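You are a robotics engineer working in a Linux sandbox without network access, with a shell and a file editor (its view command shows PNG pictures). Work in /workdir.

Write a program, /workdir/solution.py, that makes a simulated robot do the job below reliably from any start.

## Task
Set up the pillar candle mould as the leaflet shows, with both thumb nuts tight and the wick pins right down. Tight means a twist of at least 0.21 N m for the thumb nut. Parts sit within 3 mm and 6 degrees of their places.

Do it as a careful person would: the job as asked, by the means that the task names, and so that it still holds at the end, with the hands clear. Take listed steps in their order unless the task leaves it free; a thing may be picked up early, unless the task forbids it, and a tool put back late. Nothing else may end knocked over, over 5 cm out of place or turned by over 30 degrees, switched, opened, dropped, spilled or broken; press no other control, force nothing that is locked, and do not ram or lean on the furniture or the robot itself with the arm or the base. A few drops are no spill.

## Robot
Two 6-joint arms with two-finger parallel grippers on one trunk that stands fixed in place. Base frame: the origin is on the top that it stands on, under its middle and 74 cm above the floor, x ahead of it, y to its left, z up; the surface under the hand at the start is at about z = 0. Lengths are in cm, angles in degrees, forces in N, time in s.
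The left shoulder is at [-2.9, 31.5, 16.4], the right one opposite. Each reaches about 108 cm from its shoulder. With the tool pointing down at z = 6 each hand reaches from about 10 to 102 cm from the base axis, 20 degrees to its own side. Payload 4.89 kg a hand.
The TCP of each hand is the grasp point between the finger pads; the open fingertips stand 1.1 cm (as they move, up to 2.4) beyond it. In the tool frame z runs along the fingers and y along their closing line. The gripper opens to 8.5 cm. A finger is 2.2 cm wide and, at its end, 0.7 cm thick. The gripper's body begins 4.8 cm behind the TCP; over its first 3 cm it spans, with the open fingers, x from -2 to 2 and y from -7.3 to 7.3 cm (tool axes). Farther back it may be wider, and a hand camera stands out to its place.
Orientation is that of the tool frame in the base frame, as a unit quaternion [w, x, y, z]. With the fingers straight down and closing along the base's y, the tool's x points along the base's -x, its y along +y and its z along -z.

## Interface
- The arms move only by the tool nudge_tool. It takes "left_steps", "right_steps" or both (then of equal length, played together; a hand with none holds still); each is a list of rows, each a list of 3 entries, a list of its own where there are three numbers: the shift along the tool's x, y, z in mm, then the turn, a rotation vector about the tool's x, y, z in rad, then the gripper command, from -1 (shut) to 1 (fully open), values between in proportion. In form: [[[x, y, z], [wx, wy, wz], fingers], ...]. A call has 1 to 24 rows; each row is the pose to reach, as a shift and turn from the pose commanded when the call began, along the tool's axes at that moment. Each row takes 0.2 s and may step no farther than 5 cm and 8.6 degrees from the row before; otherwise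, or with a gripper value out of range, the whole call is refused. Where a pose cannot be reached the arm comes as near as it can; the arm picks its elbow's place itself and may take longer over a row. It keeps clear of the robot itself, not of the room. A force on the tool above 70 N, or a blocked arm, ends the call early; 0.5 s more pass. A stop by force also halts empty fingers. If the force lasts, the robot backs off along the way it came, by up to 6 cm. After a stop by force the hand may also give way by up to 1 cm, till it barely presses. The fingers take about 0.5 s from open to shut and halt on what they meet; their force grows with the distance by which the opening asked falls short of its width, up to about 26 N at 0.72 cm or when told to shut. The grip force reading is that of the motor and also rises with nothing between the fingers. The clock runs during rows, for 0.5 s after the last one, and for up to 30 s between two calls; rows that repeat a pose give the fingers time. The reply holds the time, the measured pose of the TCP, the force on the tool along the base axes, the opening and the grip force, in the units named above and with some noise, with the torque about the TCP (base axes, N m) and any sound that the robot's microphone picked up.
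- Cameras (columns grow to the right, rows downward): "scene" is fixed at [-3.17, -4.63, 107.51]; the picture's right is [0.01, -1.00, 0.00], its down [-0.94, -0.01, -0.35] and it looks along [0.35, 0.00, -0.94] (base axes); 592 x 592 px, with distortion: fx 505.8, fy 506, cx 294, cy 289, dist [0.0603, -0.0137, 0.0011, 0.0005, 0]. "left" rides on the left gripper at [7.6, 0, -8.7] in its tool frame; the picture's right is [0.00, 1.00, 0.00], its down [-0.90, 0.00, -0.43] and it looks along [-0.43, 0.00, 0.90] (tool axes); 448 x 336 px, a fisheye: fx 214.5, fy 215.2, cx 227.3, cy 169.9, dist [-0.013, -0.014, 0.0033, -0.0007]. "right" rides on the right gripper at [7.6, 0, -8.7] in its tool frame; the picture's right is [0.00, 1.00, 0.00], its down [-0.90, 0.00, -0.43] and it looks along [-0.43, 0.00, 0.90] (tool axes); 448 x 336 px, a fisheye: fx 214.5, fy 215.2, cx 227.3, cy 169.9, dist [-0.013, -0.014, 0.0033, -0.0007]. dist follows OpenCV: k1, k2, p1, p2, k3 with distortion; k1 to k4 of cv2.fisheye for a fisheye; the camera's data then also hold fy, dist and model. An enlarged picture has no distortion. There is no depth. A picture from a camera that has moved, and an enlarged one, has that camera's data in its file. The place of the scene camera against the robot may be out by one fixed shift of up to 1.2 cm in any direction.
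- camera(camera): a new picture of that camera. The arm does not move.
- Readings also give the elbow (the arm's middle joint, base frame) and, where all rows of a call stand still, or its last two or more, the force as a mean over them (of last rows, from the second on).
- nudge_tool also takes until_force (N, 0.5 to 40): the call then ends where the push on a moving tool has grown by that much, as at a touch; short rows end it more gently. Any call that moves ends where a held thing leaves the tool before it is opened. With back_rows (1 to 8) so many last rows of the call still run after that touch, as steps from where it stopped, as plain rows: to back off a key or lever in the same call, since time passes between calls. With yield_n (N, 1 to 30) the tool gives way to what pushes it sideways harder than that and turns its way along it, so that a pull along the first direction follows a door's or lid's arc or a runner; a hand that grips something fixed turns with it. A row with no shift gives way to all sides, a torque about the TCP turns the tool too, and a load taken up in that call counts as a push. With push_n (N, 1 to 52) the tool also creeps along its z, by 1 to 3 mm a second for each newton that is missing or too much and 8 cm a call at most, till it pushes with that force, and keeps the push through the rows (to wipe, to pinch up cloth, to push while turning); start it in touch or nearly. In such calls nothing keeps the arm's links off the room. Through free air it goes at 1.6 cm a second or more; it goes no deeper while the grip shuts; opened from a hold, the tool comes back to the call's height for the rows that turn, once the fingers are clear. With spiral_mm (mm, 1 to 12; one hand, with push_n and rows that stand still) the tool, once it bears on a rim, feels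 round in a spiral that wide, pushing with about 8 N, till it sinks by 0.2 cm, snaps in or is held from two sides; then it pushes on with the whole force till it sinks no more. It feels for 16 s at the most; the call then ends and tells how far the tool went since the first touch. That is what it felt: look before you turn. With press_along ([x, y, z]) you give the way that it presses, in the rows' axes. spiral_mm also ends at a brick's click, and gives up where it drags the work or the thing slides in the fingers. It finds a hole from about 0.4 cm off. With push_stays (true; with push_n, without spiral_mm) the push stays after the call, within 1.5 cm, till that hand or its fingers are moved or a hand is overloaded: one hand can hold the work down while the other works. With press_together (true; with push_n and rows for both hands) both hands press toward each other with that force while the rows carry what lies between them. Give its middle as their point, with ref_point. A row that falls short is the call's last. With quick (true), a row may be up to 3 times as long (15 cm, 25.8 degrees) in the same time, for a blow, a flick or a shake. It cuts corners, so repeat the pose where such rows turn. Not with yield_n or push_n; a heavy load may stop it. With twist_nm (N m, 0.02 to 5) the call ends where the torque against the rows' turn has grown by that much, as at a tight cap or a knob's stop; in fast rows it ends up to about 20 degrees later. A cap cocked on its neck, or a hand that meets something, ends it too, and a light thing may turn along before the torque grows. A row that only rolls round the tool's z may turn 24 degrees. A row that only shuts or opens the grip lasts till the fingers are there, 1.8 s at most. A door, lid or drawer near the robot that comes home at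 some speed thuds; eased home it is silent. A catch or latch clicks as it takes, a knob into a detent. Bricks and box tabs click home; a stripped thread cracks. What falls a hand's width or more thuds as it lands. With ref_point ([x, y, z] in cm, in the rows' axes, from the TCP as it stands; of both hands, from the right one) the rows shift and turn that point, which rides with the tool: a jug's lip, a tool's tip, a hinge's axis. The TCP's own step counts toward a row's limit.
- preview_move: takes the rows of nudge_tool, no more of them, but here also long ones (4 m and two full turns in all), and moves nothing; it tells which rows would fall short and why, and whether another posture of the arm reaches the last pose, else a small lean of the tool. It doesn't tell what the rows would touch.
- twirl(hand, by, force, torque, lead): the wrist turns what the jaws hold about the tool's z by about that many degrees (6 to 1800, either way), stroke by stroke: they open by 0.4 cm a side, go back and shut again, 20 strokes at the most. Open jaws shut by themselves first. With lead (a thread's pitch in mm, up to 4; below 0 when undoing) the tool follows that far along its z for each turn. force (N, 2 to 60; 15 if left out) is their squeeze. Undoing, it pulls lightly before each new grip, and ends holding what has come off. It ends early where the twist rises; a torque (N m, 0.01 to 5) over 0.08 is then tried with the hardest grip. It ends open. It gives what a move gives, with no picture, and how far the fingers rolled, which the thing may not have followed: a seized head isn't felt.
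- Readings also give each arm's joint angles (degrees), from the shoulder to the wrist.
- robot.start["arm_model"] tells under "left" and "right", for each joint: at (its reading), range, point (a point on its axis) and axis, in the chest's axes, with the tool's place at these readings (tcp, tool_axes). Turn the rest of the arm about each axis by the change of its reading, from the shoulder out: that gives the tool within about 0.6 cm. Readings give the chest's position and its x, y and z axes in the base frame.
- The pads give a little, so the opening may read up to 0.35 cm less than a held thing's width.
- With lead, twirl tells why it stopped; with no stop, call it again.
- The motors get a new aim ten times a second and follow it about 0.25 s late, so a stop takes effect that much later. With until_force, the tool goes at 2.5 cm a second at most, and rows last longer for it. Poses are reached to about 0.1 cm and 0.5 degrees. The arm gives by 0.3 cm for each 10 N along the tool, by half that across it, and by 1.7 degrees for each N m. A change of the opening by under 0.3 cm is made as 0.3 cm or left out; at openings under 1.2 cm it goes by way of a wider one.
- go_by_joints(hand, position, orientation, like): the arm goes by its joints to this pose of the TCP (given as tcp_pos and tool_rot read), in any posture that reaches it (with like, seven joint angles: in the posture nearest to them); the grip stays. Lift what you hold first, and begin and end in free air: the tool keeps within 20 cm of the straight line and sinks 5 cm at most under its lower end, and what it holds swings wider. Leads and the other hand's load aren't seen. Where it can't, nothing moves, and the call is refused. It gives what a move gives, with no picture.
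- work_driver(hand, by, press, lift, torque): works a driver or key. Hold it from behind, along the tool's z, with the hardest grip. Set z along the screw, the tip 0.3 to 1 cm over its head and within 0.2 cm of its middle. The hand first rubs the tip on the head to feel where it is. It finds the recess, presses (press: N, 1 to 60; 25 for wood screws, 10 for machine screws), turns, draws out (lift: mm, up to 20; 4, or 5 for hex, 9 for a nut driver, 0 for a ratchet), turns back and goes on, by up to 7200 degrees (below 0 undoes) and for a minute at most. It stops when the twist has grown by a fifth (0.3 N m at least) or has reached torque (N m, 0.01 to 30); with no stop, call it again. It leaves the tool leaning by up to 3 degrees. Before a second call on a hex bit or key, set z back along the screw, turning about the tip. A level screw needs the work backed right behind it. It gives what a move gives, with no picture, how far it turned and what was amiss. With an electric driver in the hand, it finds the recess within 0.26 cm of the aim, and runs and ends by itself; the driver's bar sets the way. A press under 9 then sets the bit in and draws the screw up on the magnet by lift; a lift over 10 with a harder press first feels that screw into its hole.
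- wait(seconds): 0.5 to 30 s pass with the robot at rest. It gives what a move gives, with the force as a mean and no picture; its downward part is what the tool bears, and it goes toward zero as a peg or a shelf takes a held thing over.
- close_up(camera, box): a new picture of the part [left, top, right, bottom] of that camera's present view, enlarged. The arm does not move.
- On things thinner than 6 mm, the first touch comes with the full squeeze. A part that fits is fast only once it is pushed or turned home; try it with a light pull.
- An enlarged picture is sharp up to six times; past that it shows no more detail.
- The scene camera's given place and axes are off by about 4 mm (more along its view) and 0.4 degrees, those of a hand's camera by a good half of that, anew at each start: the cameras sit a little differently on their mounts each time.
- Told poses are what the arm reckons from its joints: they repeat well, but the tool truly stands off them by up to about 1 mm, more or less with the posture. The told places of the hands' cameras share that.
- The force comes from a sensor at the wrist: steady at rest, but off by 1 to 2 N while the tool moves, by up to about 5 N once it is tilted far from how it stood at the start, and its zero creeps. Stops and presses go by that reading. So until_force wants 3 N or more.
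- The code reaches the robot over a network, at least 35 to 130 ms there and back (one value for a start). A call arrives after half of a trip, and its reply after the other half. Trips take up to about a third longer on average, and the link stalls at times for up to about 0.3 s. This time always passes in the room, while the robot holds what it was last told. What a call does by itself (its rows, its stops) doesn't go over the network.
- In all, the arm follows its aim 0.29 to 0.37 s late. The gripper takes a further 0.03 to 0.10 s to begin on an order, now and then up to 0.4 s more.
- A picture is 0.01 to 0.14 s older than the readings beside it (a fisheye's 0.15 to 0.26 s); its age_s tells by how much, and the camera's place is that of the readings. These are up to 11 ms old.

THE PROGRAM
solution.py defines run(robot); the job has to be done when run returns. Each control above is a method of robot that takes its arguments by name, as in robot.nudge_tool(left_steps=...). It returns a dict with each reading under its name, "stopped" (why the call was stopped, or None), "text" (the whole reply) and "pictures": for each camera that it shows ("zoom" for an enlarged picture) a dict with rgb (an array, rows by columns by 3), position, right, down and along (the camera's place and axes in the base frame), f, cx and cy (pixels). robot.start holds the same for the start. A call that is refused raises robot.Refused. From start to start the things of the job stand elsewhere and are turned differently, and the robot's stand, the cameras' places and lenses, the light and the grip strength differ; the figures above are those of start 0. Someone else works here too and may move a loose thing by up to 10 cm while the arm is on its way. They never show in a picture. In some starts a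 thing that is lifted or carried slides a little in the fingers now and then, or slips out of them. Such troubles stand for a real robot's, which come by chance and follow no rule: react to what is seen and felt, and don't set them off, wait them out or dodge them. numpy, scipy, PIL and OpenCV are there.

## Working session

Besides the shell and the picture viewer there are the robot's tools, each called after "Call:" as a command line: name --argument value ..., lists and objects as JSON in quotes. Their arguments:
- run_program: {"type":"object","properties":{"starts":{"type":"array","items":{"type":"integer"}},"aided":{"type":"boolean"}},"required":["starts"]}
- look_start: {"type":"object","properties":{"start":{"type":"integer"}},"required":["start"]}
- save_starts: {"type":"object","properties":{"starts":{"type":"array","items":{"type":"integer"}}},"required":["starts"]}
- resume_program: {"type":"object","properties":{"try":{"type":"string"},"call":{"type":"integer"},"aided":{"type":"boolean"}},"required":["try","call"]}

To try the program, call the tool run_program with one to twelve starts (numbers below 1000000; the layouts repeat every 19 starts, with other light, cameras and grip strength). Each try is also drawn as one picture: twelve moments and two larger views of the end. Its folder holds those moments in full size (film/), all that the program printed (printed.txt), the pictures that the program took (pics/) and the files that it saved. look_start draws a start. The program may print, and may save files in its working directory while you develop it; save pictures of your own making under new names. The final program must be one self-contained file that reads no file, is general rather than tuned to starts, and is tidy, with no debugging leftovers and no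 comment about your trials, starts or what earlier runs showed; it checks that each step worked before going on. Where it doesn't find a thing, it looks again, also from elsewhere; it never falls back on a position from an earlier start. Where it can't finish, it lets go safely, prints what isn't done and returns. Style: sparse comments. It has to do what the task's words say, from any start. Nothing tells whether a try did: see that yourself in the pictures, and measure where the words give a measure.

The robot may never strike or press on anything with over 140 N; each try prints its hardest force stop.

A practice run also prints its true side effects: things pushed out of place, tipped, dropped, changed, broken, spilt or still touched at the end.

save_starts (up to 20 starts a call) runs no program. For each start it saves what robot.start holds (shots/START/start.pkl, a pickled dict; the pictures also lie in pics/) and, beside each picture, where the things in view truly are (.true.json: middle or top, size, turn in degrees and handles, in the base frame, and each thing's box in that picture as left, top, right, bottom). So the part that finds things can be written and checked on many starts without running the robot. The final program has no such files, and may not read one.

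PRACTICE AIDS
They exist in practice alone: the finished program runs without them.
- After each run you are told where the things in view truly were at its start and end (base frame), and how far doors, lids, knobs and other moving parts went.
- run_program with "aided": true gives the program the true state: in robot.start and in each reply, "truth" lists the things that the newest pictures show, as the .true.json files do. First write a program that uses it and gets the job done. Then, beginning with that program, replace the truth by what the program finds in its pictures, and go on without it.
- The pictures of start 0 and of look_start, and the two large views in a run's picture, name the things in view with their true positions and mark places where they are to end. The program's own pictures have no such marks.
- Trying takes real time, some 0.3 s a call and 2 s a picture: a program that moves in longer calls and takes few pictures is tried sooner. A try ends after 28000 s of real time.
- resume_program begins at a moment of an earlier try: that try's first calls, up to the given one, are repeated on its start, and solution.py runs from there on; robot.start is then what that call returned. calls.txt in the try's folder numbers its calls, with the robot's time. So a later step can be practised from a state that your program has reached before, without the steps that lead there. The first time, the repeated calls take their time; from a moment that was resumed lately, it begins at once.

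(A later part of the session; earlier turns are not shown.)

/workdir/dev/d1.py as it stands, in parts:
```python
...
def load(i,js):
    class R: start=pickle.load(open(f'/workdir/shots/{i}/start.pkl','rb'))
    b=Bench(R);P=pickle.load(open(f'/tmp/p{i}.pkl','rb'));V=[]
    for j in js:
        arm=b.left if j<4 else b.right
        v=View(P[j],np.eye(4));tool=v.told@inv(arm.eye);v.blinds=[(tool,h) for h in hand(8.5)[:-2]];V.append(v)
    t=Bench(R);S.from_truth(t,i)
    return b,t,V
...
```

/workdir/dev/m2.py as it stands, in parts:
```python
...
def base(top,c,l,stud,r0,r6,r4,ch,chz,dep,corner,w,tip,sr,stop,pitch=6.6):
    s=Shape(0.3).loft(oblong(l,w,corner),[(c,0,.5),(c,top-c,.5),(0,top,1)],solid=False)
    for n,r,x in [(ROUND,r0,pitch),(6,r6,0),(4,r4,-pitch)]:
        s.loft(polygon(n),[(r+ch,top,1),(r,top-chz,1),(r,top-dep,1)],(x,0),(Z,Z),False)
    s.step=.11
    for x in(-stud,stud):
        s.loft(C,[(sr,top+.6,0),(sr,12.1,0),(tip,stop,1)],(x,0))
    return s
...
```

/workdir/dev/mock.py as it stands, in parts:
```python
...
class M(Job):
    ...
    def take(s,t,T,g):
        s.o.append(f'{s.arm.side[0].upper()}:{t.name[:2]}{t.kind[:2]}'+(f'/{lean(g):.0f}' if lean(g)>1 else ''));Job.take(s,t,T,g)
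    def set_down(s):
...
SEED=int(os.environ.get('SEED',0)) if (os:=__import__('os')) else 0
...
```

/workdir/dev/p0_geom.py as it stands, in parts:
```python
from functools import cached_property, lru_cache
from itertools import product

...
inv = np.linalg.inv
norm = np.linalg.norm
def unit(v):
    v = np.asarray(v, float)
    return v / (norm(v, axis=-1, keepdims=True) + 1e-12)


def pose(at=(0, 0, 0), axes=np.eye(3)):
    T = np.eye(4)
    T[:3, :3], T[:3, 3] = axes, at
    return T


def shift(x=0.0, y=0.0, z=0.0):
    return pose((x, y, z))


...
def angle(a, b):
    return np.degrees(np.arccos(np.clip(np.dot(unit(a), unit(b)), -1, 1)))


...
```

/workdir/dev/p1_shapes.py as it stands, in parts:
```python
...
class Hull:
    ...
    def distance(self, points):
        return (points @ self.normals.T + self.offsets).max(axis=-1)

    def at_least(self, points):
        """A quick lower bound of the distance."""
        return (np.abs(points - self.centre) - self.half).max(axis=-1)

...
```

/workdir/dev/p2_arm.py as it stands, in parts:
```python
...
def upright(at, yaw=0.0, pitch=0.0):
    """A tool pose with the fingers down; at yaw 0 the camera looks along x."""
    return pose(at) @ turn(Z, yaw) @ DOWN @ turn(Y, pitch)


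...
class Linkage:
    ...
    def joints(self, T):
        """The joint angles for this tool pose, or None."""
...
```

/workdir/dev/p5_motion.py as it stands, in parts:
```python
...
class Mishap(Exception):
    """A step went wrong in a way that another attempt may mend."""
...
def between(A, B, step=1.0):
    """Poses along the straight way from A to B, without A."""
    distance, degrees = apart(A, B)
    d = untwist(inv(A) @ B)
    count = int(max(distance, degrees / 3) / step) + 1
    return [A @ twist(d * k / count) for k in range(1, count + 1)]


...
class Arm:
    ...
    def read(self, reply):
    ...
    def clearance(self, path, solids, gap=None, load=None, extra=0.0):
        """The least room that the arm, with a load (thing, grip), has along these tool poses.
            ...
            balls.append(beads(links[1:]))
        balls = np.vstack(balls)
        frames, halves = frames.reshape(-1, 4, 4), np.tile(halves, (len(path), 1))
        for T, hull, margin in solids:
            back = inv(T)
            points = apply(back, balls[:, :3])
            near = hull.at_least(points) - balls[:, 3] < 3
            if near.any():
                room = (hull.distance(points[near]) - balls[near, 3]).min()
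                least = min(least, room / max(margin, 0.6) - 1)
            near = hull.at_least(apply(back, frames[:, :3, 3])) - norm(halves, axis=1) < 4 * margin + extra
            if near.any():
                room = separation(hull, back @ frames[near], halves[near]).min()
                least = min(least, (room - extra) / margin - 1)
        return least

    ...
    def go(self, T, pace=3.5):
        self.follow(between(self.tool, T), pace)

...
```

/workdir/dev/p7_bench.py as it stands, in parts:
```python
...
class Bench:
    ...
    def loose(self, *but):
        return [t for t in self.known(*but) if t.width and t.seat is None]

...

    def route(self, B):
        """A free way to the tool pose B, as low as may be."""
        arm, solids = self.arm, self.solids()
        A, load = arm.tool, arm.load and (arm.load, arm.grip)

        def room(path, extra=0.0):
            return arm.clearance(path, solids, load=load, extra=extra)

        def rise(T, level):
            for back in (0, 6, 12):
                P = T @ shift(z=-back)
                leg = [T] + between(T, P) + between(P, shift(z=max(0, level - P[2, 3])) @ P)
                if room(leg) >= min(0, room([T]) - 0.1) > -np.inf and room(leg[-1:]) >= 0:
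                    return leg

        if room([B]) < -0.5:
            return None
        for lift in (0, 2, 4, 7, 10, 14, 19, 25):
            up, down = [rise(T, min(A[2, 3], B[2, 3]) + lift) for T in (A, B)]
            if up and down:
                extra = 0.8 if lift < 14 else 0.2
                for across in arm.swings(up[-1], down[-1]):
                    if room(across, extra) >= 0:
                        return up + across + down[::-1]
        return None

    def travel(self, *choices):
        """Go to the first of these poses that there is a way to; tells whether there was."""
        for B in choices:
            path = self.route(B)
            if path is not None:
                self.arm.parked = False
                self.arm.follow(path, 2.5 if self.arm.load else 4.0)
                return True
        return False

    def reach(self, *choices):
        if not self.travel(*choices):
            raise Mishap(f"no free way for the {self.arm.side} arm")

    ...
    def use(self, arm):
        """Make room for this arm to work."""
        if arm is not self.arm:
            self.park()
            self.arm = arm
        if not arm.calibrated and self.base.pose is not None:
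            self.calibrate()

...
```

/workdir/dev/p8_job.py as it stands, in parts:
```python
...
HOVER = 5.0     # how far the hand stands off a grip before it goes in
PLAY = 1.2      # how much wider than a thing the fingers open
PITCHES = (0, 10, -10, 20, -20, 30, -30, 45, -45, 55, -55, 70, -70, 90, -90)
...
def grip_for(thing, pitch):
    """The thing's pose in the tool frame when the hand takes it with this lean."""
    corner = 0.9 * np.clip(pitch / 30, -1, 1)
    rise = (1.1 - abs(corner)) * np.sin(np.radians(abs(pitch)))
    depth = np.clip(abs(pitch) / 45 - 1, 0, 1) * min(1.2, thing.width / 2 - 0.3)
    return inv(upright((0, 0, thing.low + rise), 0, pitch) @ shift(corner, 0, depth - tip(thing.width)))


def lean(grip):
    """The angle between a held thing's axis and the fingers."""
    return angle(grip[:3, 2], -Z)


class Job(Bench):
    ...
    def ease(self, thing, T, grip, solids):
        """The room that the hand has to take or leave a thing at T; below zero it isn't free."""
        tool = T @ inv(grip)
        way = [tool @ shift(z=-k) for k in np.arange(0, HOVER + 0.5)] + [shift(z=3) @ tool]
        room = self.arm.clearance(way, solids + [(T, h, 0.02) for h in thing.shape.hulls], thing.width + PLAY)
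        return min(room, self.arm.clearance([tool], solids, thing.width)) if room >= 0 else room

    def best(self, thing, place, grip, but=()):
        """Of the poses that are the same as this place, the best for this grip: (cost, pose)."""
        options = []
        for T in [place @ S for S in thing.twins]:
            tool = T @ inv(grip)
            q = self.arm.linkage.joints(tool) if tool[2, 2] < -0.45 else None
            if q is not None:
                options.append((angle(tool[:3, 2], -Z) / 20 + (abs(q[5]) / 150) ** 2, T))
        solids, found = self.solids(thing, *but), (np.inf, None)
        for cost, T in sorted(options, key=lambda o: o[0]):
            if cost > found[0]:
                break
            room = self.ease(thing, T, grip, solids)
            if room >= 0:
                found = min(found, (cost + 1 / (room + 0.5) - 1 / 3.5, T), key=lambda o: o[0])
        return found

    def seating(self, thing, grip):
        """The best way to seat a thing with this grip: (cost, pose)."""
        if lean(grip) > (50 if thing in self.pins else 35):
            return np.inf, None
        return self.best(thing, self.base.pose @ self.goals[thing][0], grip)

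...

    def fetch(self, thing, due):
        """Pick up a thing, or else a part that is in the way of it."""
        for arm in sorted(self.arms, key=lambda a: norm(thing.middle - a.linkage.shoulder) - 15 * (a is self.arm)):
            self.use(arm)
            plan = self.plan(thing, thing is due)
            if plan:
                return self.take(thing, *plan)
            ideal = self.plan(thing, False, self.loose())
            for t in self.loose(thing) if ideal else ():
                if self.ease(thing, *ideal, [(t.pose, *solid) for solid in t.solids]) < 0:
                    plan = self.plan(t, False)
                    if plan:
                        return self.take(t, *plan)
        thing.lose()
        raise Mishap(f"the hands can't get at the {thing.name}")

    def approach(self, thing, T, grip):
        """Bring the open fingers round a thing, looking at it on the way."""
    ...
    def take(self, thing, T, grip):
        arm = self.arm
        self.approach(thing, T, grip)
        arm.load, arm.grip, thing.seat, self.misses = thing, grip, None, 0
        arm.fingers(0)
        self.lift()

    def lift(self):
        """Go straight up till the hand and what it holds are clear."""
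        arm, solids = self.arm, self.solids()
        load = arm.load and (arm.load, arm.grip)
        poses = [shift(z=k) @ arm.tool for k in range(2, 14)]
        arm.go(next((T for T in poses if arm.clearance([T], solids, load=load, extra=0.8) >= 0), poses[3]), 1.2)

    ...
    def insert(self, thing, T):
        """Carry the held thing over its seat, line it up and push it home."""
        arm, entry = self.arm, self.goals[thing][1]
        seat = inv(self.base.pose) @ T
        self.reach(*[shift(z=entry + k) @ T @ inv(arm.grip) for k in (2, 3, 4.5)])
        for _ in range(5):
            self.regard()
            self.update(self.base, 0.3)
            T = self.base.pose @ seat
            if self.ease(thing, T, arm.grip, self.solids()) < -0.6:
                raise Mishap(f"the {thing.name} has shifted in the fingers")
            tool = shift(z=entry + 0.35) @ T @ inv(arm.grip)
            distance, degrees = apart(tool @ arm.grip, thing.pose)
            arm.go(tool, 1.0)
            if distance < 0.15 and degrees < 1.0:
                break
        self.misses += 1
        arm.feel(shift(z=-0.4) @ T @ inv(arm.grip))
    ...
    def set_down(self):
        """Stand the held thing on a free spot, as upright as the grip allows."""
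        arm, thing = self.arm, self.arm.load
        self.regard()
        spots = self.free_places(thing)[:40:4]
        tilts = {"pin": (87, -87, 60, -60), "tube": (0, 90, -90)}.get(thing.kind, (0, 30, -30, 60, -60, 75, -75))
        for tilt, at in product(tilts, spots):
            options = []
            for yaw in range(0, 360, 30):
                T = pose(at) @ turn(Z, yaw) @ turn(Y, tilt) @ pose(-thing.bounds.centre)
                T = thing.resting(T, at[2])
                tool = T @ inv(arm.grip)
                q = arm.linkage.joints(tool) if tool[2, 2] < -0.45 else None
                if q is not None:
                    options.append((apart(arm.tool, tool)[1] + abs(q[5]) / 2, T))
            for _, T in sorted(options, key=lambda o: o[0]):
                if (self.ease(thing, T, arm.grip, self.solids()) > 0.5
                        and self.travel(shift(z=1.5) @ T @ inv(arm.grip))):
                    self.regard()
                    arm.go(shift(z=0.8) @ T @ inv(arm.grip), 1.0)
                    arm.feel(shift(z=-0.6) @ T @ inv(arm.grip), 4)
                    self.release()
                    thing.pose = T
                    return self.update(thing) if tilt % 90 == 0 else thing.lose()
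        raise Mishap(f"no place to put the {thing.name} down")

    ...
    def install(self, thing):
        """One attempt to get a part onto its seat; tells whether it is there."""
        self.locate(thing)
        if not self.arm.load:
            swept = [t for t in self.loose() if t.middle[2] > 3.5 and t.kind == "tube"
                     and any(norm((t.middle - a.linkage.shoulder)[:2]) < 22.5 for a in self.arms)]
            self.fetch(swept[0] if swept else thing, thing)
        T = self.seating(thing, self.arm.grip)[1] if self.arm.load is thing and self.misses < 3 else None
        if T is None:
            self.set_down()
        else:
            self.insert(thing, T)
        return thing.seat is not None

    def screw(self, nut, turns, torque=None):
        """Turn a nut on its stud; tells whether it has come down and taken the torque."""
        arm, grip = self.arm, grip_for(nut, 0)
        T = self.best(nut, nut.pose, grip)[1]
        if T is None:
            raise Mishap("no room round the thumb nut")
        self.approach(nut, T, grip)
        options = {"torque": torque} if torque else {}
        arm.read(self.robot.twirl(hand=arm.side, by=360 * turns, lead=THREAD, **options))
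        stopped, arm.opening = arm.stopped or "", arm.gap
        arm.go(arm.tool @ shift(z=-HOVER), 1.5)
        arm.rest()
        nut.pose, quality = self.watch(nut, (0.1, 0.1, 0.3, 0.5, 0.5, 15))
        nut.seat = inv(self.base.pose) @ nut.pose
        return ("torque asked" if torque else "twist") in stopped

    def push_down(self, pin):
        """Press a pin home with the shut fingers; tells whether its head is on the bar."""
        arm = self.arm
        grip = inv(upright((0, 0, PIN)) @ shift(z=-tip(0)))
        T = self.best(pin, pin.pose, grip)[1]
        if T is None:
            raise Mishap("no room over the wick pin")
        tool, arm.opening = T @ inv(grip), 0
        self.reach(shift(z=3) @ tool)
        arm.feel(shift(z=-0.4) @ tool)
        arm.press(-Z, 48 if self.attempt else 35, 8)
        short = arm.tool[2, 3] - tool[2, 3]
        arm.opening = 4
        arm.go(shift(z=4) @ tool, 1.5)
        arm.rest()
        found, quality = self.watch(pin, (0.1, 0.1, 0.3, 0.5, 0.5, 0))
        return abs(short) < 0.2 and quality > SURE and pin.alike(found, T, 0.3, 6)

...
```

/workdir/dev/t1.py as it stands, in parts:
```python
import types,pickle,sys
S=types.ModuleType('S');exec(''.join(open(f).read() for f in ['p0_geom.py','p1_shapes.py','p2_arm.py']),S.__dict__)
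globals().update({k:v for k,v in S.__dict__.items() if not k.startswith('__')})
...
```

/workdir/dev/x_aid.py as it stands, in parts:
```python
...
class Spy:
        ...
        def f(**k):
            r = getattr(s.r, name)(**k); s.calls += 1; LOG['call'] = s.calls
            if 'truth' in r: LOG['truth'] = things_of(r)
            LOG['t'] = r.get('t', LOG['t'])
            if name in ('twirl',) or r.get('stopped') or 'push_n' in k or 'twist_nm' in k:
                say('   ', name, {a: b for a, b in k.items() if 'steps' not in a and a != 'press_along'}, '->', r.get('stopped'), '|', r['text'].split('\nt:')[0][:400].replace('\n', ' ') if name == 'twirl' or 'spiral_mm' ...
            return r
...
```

```bash
cd /workdir/dev; python3 - <<'E'
s=open('p1_shapes.py').read()
s=s.replace('''        """A quick lower bound of the distance."""
        return (np.abs(points - self.centre) - self.half).max(axis=-1)''','''        """The distance to the box round it."""
        return norm(np.maximum(np.abs(points - self.centre) - self.half, 0), axis=-1)''')
open('p1_shapes.py','w').write(s)
s=open('p5_motion.py').read()
s=s.replace('''                room = (hull.distance(points[near]) - balls[near, 3]).min()
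''','''                room = (np.maximum(hull.distance(points[near]), hull.at_least(points[near])) - balls[near, 3]).min()
''')
open('p5_motion.py','w').write(s)
s=open('p7_bench.py').read()
a=s.index("    def route(");b=s.index("        for lift in (0, 2")
s=s[:a]+'''    def route(self, A, B, load=None):
        """A free way between two tool poses with a load (thing, grip), as low as may be."""
        arm, solids = self.arm, self.solids(load and load[0])

        def room(path, extra=0.0):
            return arm.clearance(path, solids, load and load[0].width, load, extra)

        def rise(T, level):
            outward, need = unit((T[:3, 3] - arm.linkage.shoulder) * [1, 1, 0]), min(0, room([T]) - 0.1)
            for step in (0 * Z, -6 * T[:3, 2], 6 * outward, -12 * T[:3, 2], 12 * outward):
                P = pose(step) @ T
                leg = [T] + between(T, P) + between(P, shift(z=max(0, level - P[2, 3])) @ P)
                if room(leg[-1:]) >= 0 and room(leg) >= need:
                    return leg

        if room([B]) < -0.5 or arm.linkage.joints(A) is None:
            return None
'''+s[b:]
s=s.replace("path = self.route(B)","path = self.route(self.arm.tool, B, self.arm.load and (self.arm.load, self.arm.grip))")
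open('p7_bench.py','w').write(s)
s=open('p8_job.py').read()
a=s.index("    def best(");b=s.index("    def fetch(")
s=s[:a]+'''    def ways(self, thing, place, grip, but=(), count=1):
        """Of the poses that are the same as this place, the best for this grip, as (cost, pose)."""
        options = []
        for T in [place @ S for S in thing.twins]:
            tool = T @ inv(grip)
            q = self.arm.linkage.joints(tool) if tool[2, 2] < -0.45 else None
            if q is not None:
                options.append((angle(tool[:3, 2], -Z) / 20 + (abs(q[5]) / 150) ** 2, T))
        solids, found = self.solids(thing, *but), []
        for cost, T in cheapest(options):
            if len(found) >= count and cost > found[count - 1][0]:
                break
            room = self.ease(thing, T, grip, solids)
            if room >= 0:
                found = cheapest(found + [(cost + 1 / (room + 0.5) - 1 / 3.5, T)])
        return found[:count]

    def seatings(self, thing, grip):
        if lean(grip) > (50 if thing in self.pins else 35):
            return []
        return self.ways(thing, self.base.pose @ self.goals[thing][0], grip, count=3)

    def plans(self, thing, to_seat, but=()):
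        """Ways (cost, pose, grip) to take a thing, the best first."""
        found = []
        for pitch in PITCHES:
            grip, least = grip_for(thing, pitch), abs(pitch) / 20 + max(0, abs(pitch) - 45) / 5
            while found and found[0][0] < least:
                yield found.pop(0)
            takes = self.ways(thing, thing.pose, grip, but, 3)
            if takes and to_seat:
                least += min([5] + [cost for cost, _ in self.seatings(thing, grip)])
            found = cheapest(found + [(cost + least, T, grip) for cost, T in takes])
        yield from found

    def plan(self, thing, to_seat):
        """The best (pose, grip) to take a thing with that the arm can get to and away from."""
        arm = self.arm
        for _, T, grip in islice(self.plans(thing, to_seat), 12):
            arm.opening, tool = thing.width + PLAY, T @ inv(grip)
            aloft = upright((36, 10 * arm.linkage.sign, 28))
            if (self.route(arm.tool, tool @ shift(z=-HOVER))
                    and (thing in self.pins or self.route(shift(z=1.5) @ tool, aloft, (thing, grip)))):
                return T, grip
        return None

'''+s[b:]
s=s.replace('''            ideal = self.plan(thing, False, self.loose())
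            for t in self.loose(thing) if ideal else ():
                if self.ease(thing, *ideal, [(t.pose, *solid) for solid in t.solids]) < 0:
                    plan = self.plan(t, False)
                    if plan:
                        return self.take(t, *plan)
''','''            ideal = list(islice(self.plans(thing, False, self.loose()), 3))
            for t in self.loose(thing):
                solids = [(t.pose, *solid) for solid in t.solids]
                if any(self.ease(thing, T, grip, solids) < 0 for _, T, grip in ideal):
                    plan = self.plan(t, False)
                    if plan:
                        return self.take(t, *plan)
''')
s=s.replace('''def lean(grip):''','''def cheapest(options):
    return sorted(options, key=lambda option: option[0])


def lean(grip):''')
s=s.replace('''        poses = [shift(z=k) @ arm.tool for k in range(2, 14)]
        arm.go(next((T for T in poses if arm.clearance([T], solids, load=load, extra=0.8) >= 0), poses[3]), 1.2)''','''        poses = [shift(z=k) @ arm.tool for k in np.arange(1.5, 13)]
        arm.go(next((T for T in poses if arm.clearance([T], solids, load=load, extra=0.3) >= 0), poses[0]), 1.2)''')
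s=s.replace('''            for _, T in sorted(options, key=lambda o: o[0]):
                if (self.ease(thing, T, arm.grip, self.solids()) > 0.5
''','''            regrips = [grip_for(thing, pitch) for pitch in ((45, -45) if abs(tilt) > 80 else (0,))]
            for _, T in cheapest(options):
                if (self.ease(thing, T, arm.grip, self.solids()) > 0.5
                        and (0 < abs(tilt) < 80 or any(self.ways(thing, T, grip) for grip in regrips))
''')
s=s.replace('''        T = self.seating(thing, self.arm.grip)[1] if self.arm.load is thing and self.misses < 3 else None
        if T is None:
            self.set_down()
        else:
            self.insert(thing, T)
        return thing.seat is not None
''','''        arm, entry = self.arm, self.goals[thing][1]
        for _, T in self.seatings(thing, arm.grip) if arm.load is thing and self.misses < 3 else ():
            if self.travel(shift(z=entry + 2) @ T @ inv(arm.grip)):
                self.insert(thing, T)
                return True
        self.set_down()
        return False
''')
s=s.replace('''        """Carry the held thing over its seat, line it up and push it home."""''','''        """Line the held thing up over its seat and push it home."""''').replace('''        self.reach(*[shift(z=entry + k) @ T @ inv(arm.grip) for k in (2, 3, 4.5)])
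''','')
s=s.replace('''        T = self.best(nut, nut.pose, grip)[1]
        if T is None:
            raise Mishap("no room round the thumb nut")
        self.approach(nut, T, grip)
''','''        self.approach(nut, self.facing(nut, grip), grip)
''').replace('''        T = self.best(pin, pin.pose, grip)[1]
        if T is None:
            raise Mishap("no room over the wick pin")
''','''        T = self.facing(pin, grip)
''').replace('''    def screw(''','''    def facing(self, thing, grip):
        for _, T in self.ways(thing, thing.pose, grip):
            return T
        self.use(self.idle)
        raise Mishap(f"no room round the {thing.name}")

    def screw(''')
s=s.replace("< 22.5 for","< 23.5 for")
open('p8_job.py','w').write(s)
s=open('p0_geom.py').read().replace("import product","import islice, product");open('p0_geom.py','w').write(s)
s=open('mock.py').read().replace("f'{s.arm.side[0].upper()}:","f'{'' if s.arm is s.left else 'R:'}".replace("'' if","\"\" if").replace("'R:'","\"R:\""));open('mock.py','w').write(s)
E
cat > runmock.sh <<'E'
cd /workdir/dev
f(){ grep -v unreach | uniq -c | cut -c7-200 | sed 's/R:clba R:thnu[/0-9]* R:thnu[/0-9]* R:wipi[/0-9]* R:wipi[/0-9]* R:wipi.*/ok/'; }
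( (timeout 500 python3 mock.py 0 1 2 3 4 5 6 7 8 9 2>&1;  SEED=1 timeout 200 python3 mock.py 5 7 12 14 15 16 2>&1) | f > /tmp/o1 & (timeout 500 python3 mock.py 10 11 12 13 14 15 16 17 18 2>&1; SEED=2 timeout 200 python3 mock.py 5 7 12 14 15 16 2>&1) | f > /tmp/o2; wait); cat /tmp/o1 /tmp/o2 | head -60
E
bash runmock.sh
```

```text
1 0 cpu 8 t 492 rose/10 hese/10 sqse rotu hetu sqtu ok
1 1 cpu 9 t 504 rose/10 hese sqse rotu hetu sqtu/30 ok
1 2 cpu 10 t 537 rotu/20 >(36,46) rose hese sqse rotu hetu sqtu ok
1 3 cpu 9 t 511 rotu/20 >(24,14) rose/20 hese sqse rotu hetu sqtu ok
1 4 cpu 9 t 536 rotu/30 >(34,50) rose/10 hese sqse rotu hetu sqtu ok
1 5 cpu 10 t 535 rotu/45 >(42,4) rose/30 hese sqse/10 rotu hetu sqtu/30 ok
1 tightening the thumb nut: no room round the thumb nut
1 6 cpu 11 t 527 rotu/45 >(24,6) rose/30 hese sqse/10 rotu hetu sqtu ok
1 7 cpu 10 t 538 rose/20 hese sqse rotu/30 hetu sqtu/70 >(32,14) sqtu/30 ok
1 8 cpu 9 t 516 rotu/20 >(36,48) rose hese/30 sqse rotu hetu sqtu ok
1 9 cpu 10 t 532 rotu/30 >(40,-6) rose/20 hese sqse rotu hetu sqtu ok
1 5 cpu 11 t 555 rotu/45 >(42,4) rose/30 hese sqse/10 rotu hetu sqtu/90 >(36,50) sqtu/30 ok
1 7 cpu 11 t 557 rose/20 hese sqse rotu/55 >(34,50) rotu hetu sqtu/45 >(32,14) sqtu ok
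1 12 cpu 9 t 542 rotu/20 >(34,50) rose/10 hese sqse rotu hetu sqtu/45 >(40,50) sqtu ok
1 14 cpu 9 t 545 rose/10 hese sqse rotu/45 >(24,10) rotu hetu sqtu/55 >(36,44) sqtu ok
1 15 cpu 11 t 582 rose hese sqtu >(34,50) sqse rotu/90 >(48,8) rotu/45 >(48,8) rotu hetu sqtu ok
1 16 cpu 9 t 533 rose/45 >(30,16) rose hese sqse rotu/30 hetu sqtu ok
1 10 cpu 10 t 548 rotu/10 >(24,16) rose/20 hese hetu >(34,20) sqse rotu hetu sqtu/30 ok
1 11 cpu 9 t 528 rotu/20 >(36,42) rose hese sqse/10 rotu hetu sqtu ok
1 12 cpu 10 t 546 rotu/20 >(34,50) rose/10 hese sqse rotu hetu sqtu/70 >(40,50) sqtu/30 ok
1 13 cpu 9 t 525 rotu/10 >(36,44) rose hese sqse rotu hetu sqtu ok
1 14 cpu 9 t 532 rose/10 hese sqse rotu/55 >(24,10) rotu hetu sqtu/30 ok
6 placing the round tube: no place to put the round tube down
1 15 cpu 136 t 576 rose hese sqtu >(34,50) sqse rotu/45 >(48,8) rotu hetu sqtu ok
1 16 cpu 9 t 533 rose/45 >(30,16) rose hese sqse rotu/30 hetu sqtu ok
1 17 cpu 6 t 503 rose hese sqse rotu hetu sqtu ok
1 18 cpu 7 t 524 rotu >(36,48) rose/20 hese sqse rotu hetu sqtu ok
1 5 cpu 10 t 554 rotu/45 >(42,4) rose/30 hese sqse/10 rotu hetu sqtu/90 >(36,50) sqtu/30 ok
1 7 cpu 10 t 539 rose/20 hese sqse rotu/30 hetu sqtu/55 >(32,14) sqtu ok
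1 12 cpu 9 t 543 rotu/20 >(34,50) rose/10 hese sqse rotu hetu sqtu/45 >(40,50) sqtu ok
1 14 cpu 11 t 571 rose/10 hese sqse rotu/90 >(24,10) rotu/45 >(24,10) rotu hetu sqtu/55 >(36,44) sqtu ok
1 15 cpu 8 t 556 rose hese sqtu >(34,50) sqse rotu/45 >(48,8) rotu hetu sqtu ok
1 16 cpu 8 t 542 rose/45 >(30,16) rose hese sqse rotu/55 >(42,18) rotu hetu sqtu ok
```

```bash
cd /workdir; ls; ls dev; wc -l dev/p*.py; cat dev/build.sh; cat dev/x_aid.py
```

```text
__pycache__
dev
mont.py
pics
runs
shots
solution.py
start0
build.sh
common.py
d1.py
d2.py
d3.py
d4.py
dbg.py
l.py
l2.py
m1.py
m2.py
m3.py
m4.py
mkp.py
mock.py
p0_geom.py
p1_shapes.py
p2_arm.py
p3_vision.py
p4_parts.py
p5_motion.py
p6_find.py
p7_bench.py
p8_job.py
runmock.sh
t1.py
t2.py
t3.py
t4.py
t5.py
vs.py
why.py
x1.py
x2.py
x3.py
x4.py
x4a.py
x5.py
x6.py
x_aid.py
x_core.py
   73 dev/p0_geom.py
  110 dev/p1_shapes.py
   92 dev/p2_arm.py
  191 dev/p3_vision.py
  151 dev/p4_parts.py
  183 dev/p5_motion.py
  140 dev/p6_find.py
  210 dev/p7_bench.py
  380 dev/p8_job.py
 1530 total
#!/bin/bash
# build.sh [extra files...]
cd /workdir/dev; cat p[0-9]*.py "$@" > ../solution.py; python3 -m py_compile ../solution.py


# ---- dev only
import pickle, time, os
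from PIL import Image
np.set_printoptions(precision=2, suppress=True, linewidth=170)
LOG = dict(n=0, truth=None, t=0)
def things_of(r):
    t = r.get('truth')
    return (t['things'] if isinstance(t, dict) else t) or []
class Spy:
    def __init__(s, robot):
        s.r = robot; s.start = robot.start; s.Refused = robot.Refused; s.calls = 0
    def __getattr__(s, name):
        def f(**k):
            r = getattr(s.r, name)(**k); s.calls += 1; LOG['call'] = s.calls
            if 'truth' in r: LOG['truth'] = things_of(r)
            LOG['t'] = r.get('t', LOG['t'])
            if name in ('twirl',) or r.get('stopped') or 'push_n' in k or 'twist_nm' in k:
                say('   ', name, {a: b for a, b in k.items() if 'steps' not in a and a != 'press_along'}, '->', r.get('stopped'), '|', r['text'].split('\nt:')[0][:400].replace('\n', ' ') if name == 'twirl' or 'spiral_mm' in k else '', r.get('sound', ''), r.get('sounds', ''))
            return r
        return f
def say(*a):
    with open('log.txt', 'a') as f: print(f"[{LOG.get('call')} {LOG['t']:.0f}s]", *a, file=f)
def show(T): return f"({T[0,3]:.2f},{T[1,3]:.2f},{T[2,3]:.2f}) yaw {heading(T):.1f} tilt {angle(T[:3,2],Z):.1f}"
def note(what, bench, arm, thing, view, T, q):
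    LOG['n'] += 1
    views = view if isinstance(view, list) else [view]
    tr = [t for t in (LOG['truth'] or []) if 'centre' in t and thing.name.split()[0] in t['name'] and thing.name.split()[-1] in t['name']]
    mid = apply(T, thing.bounds.centre)
    e = min((mid - t['centre'] for t in tr), key=norm) if tr else ''
    say(f"#{LOG['n']}", what, arm.side, thing.name, show(T), f'q={q:.2f}', 'moved', np.array(apart(thing.pose, T)) if thing.pose is not None else '', 'err', e,
        ('mount', untwist(views[0].mount) * [1, 1, 1, 57, 57, 57]) if what == 'mount' else '')
    for j, v in enumerate(views):
        im = np.ascontiguousarray(v.rgb.copy()); t = trace(thing.shape, T, v, 0, bench.blinds(thing))
        if t:
            for p, s in zip(t['uv'], agreement(t['offset'], t['strength'])):
                cv2.circle(im, (int(p[0] * 16), int(p[1] * 16)), 18, (0, 255, 0) if s > .4 else (255, 0, 0), -1, cv2.LINE_AA, 4)
        Image.fromarray(im).save(f"v{LOG['n']:03d}_{j}.jpg", quality=85)
def from_truth(b, start):
    import json
    th = {}
    for c in ['scene', 'left', 'right']:
        for t in json.load(open(f'/workdir/shots/{start}/pics/000_{c}.true.json'))['things']:
            if 'centre' in t: th[(t['name'], tuple(t['centre']))] = t
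    for t in th.values():
        name = t['name'].replace(' mould tube', ' tube')
        if 'board' in name: name = 'board'
        name = {'mould leaflet': 'leaflet', 'laundry basket': 'basket'}.get(name, name)
        for k in (b.base, *b.parts, *b.props):
            if k.name == name and k.pose is None:
                yaw = t['yaw'] + (180 if k is b.base else 90 if k in b.props else 0)
                k.pose = pose(t['centre']) @ turn(Z, yaw) @ pose(-k.bounds.centre)
                if k in b.props: k.pose[2, 3] = 0
                break
```

```bash
cd /workdir/dev; cat p0_geom.py p1_shapes.py p2_arm.py
```

```text
from functools import cached_property, lru_cache
from itertools import islice, product

import cv2
import numpy as np
from scipy.spatial import ConvexHull
from scipy.spatial.transform import Rotation

# Lengths are in cm, angles in degrees, poses are 4 x 4 matrices.

X, Y, Z = np.eye(3)
inv = np.linalg.inv
norm = np.linalg.norm


def unit(v):
    v = np.asarray(v, float)
    return v / (norm(v, axis=-1, keepdims=True) + 1e-12)


def pose(at=(0, 0, 0), axes=np.eye(3)):
    T = np.eye(4)
    T[:3, :3], T[:3, 3] = axes, at
    return T


def shift(x=0.0, y=0.0, z=0.0):
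    return pose((x, y, z))


def turn(axis, degrees):
    return pose(axes=cv2.Rodrigues(unit(axis) * np.radians(degrees))[0])


def twist(d):
    """The pose made of a shift d[:3] and a rotation vector d[3:]."""
    return pose(d[:3], cv2.Rodrigues(np.array(d[3:], float))[0])


def untwist(T):
    return np.r_[T[:3, 3], Rotation.from_matrix(T[:3, :3]).as_rotvec()]


def apply(T, points):
    return points @ T[:3, :3].T + T[:3, 3]


def angle(a, b):
    return np.degrees(np.arccos(np.clip(np.dot(unit(a), unit(b)), -1, 1)))


def apart(A, B):
    """Distance and angle between two poses."""
    d = untwist(inv(A) @ B)
    return norm(d[:3]), np.degrees(norm(d[3:]))


def heading(T):
    return np.degrees(np.arctan2(T[1, 0], T[0, 0]))


def about(T, motion):
    """T after a motion given in base axes about T's own origin."""
    return pose(T[:3, 3] + motion[:3, 3], motion[:3, :3] @ T[:3, :3])


def align(a, b):
    """The smallest turn that takes direction a to direction b."""
    axis = np.cross(a, b)
    if norm(axis) < 1e-9:
        axis = np.cross(a, (0.6, 0.48, 0.64))
    return turn(axis, angle(a, b))


# ---------------------------------------------------------------- shapes

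ROUND = 36
SMOOTH, CREASE, HOLLOW = range(3)


def polygon(sides):
    """Outline by half width, with flats facing along y."""
    a = (np.arange(sides) + 0.5) * 2 * np.pi / sides + np.pi / 2
    return lambda r: np.c_[np.cos(a), np.sin(a)] * r / np.cos(np.pi / sides)


def oblong(length, width, corner):
    """Outline of a rounded rectangle by its outward offset."""
    a = np.radians((np.arange(4)[:, None] * 90 + np.linspace(0, 90, 4)).ravel())
    signs = np.repeat([[1, 1], [-1, 1], [-1, -1], [1, -1]], 4, axis=0)
    centres = signs * [length / 2 - corner, width / 2 - corner]
    return lambda r: centres + np.c_[np.cos(a), np.sin(a)] * (corner + r)


class Hull:
    """A convex solid."""

    def __init__(self, points):
        self.points = np.asarray(points, float)
        planes = np.unique(ConvexHull(self.points).equations.round(5), axis=0)
        self.normals, self.offsets = planes[:, :3], planes[:, 3]
        low, high = self.points.min(0), self.points.max(0)
        self.centre, self.half = (low + high) / 2, (high - low) / 2

    def distance(self, points):
        return (points @ self.normals.T + self.offsets).max(axis=-1)

    def at_least(self, points):
        """The distance to the box round it."""
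        return norm(np.maximum(np.abs(points - self.centre) - self.half, 0), axis=-1)

    def hides(self, points, eye, grow):
        a = points @ self.normals.T + self.offsets - grow
        b = eye @ self.normals.T + self.offsets - grow
        t = a / np.where(np.abs(a - b) < 1e-9, 1e-9, a - b)
        enter = np.where(a > b, t, 0).max(axis=1).clip(0, None)
        leave = np.where(a < b, t, 1).min(axis=1).clip(None, 1)
        return enter < leave


def box(x, y, z):
    return Hull([(a, b, c) for a in x for b in y for c in z])


class Shape:
    """Samples along the edges of a thing, and convex solids that fill it."""

    def __init__(self, step):
        self.step = step
        self.rows = np.zeros((0, 14))
        self.hulls = []

    def edge(self, a, b, face1, face2, sort, weight):
        n = max(1, round(norm(b - a) / self.step))
        points = a + (np.arange(n)[:, None] + 0.5) / n * (b - a)
        share = min(1.0, norm(b - a) / n / self.step)
        rest = np.r_[unit(b - a), face1, face2, sort, weight * share]
        self.rows = np.vstack([self.rows, np.c_[points, np.tile(rest, (n, 1))]])

    def loft(self, outline, profile, at=(0, 0), ends=(-Z, Z), solid=True, sides=1.0):
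        """Sweep a profile of (radius, height, weight of that edge) round an outline."""
        rings = [np.c_[outline(r) + at, np.full(len(outline(r)), z)] for r, z, _ in profile]
        along = np.roll(rings[0], -1, axis=0) - rings[0]
        faces = [unit(np.cross(along, b - a)) for a, b in zip(rings, rings[1:])]
        caps = [np.tile(e, (len(along), 1)) for e in ends]
        beside = [caps[0], *faces, caps[1]]
        count = len(along)
        for i, ring in enumerate(rings):
            for k in range(count if profile[i][2] else 0):
                a, b = beside[i][k], beside[i + 1][k]
                sort = HOLLOW if np.cross(a, b) @ along[k] > 1e-6 else CREASE
                self.edge(ring[k], ring[(k + 1) % count], a, b, sort, profile[i][2])
        for i, face in enumerate(faces):
            upright = abs(face[0, 2]) < 0.3 and profile[i + 1][1] - profile[i][1] > 0.3
            for k in range(count if upright and sides else 0):
                self.edge(rings[i][k], rings[i + 1][k], face[k - 1], face[k],
                          CREASE if count <= 6 else SMOOTH, sides)
        if solid:
            self.hulls.append(Hull(np.vstack(rings)))
        return self

    def hole(self, outline, radius, height, at=(0, 0), up=1, weight=1.0):
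        return self.loft(outline, [(radius, height, weight)], at, (up * Z, up * Z), solid=False)

    @cached_property
    def sparse(self):
        """A few of the samples."""
        rows = self.rows[np.random.default_rng(0).permutation(len(self.rows))]
        smooth = rows[:, 12] == SMOOTH
        share = min(1, 200 / (~smooth).sum())
        return np.vstack([part[:int(share * len(part))] for part in (rows[smooth], rows[~smooth])])

    def seen(self, eye, rows=None):
        """The edge samples that an eye at this place (in the shape's frame) sees."""
        rows = self.rows if rows is None else rows
        to_eye = eye - rows[:, :3]
        front1 = (rows[:, 6:9] * to_eye).sum(1) > 0
        front2 = (rows[:, 9:12] * to_eye).sum(1) > 0
        shows = [front1 != front2, front1 | front2, front1 & front2]
        rows = rows[np.choose(rows[:, 12].astype(int), shows)]
        for hull in self.hulls:
            rows = rows[~hull.hides(rows[:, :3], eye, -0.02)]
        return rows

# ---------------------------------------------------------------- arms

DOWN = pose(axes=np.diag([-1.0, 1.0, -1.0]))
UPPER_ARM, FOREARM, WRIST_OFFSET, WRIST, HAND = 42.5, 39.2, 13.4, 10.0, 24.2
OPEN = 8.5


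def upright(at, yaw=0.0, pitch=0.0):
    """A tool pose with the fingers down; at yaw 0 the camera looks along x."""
    return pose(at) @ turn(Z, yaw) @ DOWN @ turn(Y, pitch)


def tip(gap):
    """How far the fingertips stand beyond the TCP."""
    return np.sqrt(5.7 ** 2 - (gap / 2 - 0.6) ** 2) - 3.28


@lru_cache(maxsize=None)
def hand(gap):
    """Boxes round the hand in the tool frame; the camera's come last."""
    t, h = tip(gap), gap / 2
    fingers = [box((-x, x), (s * y0, s * y1), z) for s in (-1, 1) for x, y0, y1, z in [
        (1.1, h, h + 0.7, (t - 3.8, t)),
        (0.8, h + 0.7, h + 1.3, (t - 3.8, t - 0.65)),
        (1.4, h + 0.2, h + 3.3, (t - 5.8, t - 3.8)),
        (1.9, h + 0.2, 5.3 + h / 2, (-4.8, -3.0))]]
    return fingers + [box((-2, 2), (-7.3, 7.3), (-10, -4.8)),
                      box((-3.8, 3.8), (-3.8, 3.8), (-17, -10)),
                      box((-5.3, -3), (-2, 2), (-12, -8.2)),
                      box((3, 8), (-1.3, 1.3), (-14, -11)),
                      box((6.4, 9.9), (-1.5, 1.5), (-11.8, -8.4))]


class Linkage:
    """Kinematics of one arm in its elbow-up, wrist-down posture."""

    def __init__(self, start, side):
        model = start["arm_model"][side]
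        self.shoulder = np.add(model["point"][0], start["chest position"])
        self.sign = 1 if side == "left" else -1
        self.limits = np.delete(model["range"], 2, axis=0) + [4, -4]

    def frame(self, j1):
        a = np.radians(-self.sign * j1)
        return np.array([np.cos(a), np.sin(a), 0]), np.array([-np.sin(a), np.cos(a), 0])

    def joints(self, T):
        """The joint angles for this tool pose, or None."""
        z = T[:3, 2]
        w = T[:3, 3] - HAND * z - self.shoulder
        if np.hypot(w[0], w[1]) < WRIST_OFFSET + 3:
            return None
        along = np.sqrt(w[0] ** 2 + w[1] ** 2 - WRIST_OFFSET ** 2)
        j1 = -np.degrees(self.sign * np.arctan2(w[1], w[0]) + np.arctan2(WRIST_OFFSET, along))
        e, n = self.frame(j1)
        if abs(z @ n) > 0.93:
            return None
        axis = unit(np.cross(z, n))
        a, b = along - WRIST * (axis @ e), w[2] - WRIST * axis[2]
        bend = (a * a + b * b - UPPER_ARM ** 2 - FOREARM ** 2) / (2 * UPPER_ARM * FOREARM)
        if abs(bend) > 0.97:
            return None
        j3 = np.arccos(bend)
        j2 = np.arctan2(a, b) - np.arctan2(FOREARM * np.sin(j3), UPPER_ARM + FOREARM * bend)
        j4 = j2 + j3 - np.arctan2(-axis[2], axis @ e)
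        j5 = np.pi / 2 + self.sign * np.arcsin(z @ n)
        j6 = np.arctan2(self.sign * np.cross(axis, T[:3, 0]) @ z, -axis @ T[:3, 0])
        q = np.r_[j1, np.degrees([j2, j3, j4, j5, j6])]
        return q if ((q > self.limits[:, 0]) & (q < self.limits[:, 1])).all() else None

    def chain(self, q):
        """The tool pose, and the links as (start, end, radius), at these joint angles."""
        e, n = self.frame(q[0])
        side = -self.sign * n
        j2, j23, a, j5, j6 = np.radians([q[1], q[1] + q[2], q[1] + q[2] - q[3], q[4] - 90, q[5]])
        elbow = self.shoulder + UPPER_ARM * (np.sin(j2) * e + np.cos(j2) * Z)
        wrist = elbow + FOREARM * (np.sin(j23) * e + np.cos(j23) * Z)
        axis = np.cos(a) * e - np.sin(a) * Z
        centre = wrist + WRIST_OFFSET * side + WRIST * axis
        z = np.cos(j5) * np.cross(n, axis) + self.sign * np.sin(j5) * n
        x = -np.cos(j6) * axis + self.sign * np.sin(j6) * np.cross(z, axis)
        links = [(self.shoulder * [1, 1, 0], self.shoulder, 7.0),
                 (self.shoulder, self.shoulder + 14 * side, 8.6),
                 (self.shoulder + 13.8 * side, elbow + 13.8 * side, 6.0),
                 (elbow + 16 * side, elbow, 6.5),
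                 (elbow, wrist, 5.0),
                 (wrist - 2 * side, wrist + 15 * side, 4.8),
                 (centre - 12 * axis, centre, 4.8),
                 (centre - 2 * z, centre + 7 * z, 4.5)]
        return pose(centre + HAND * z, np.c_[x, np.cross(z, x), z]), links
```

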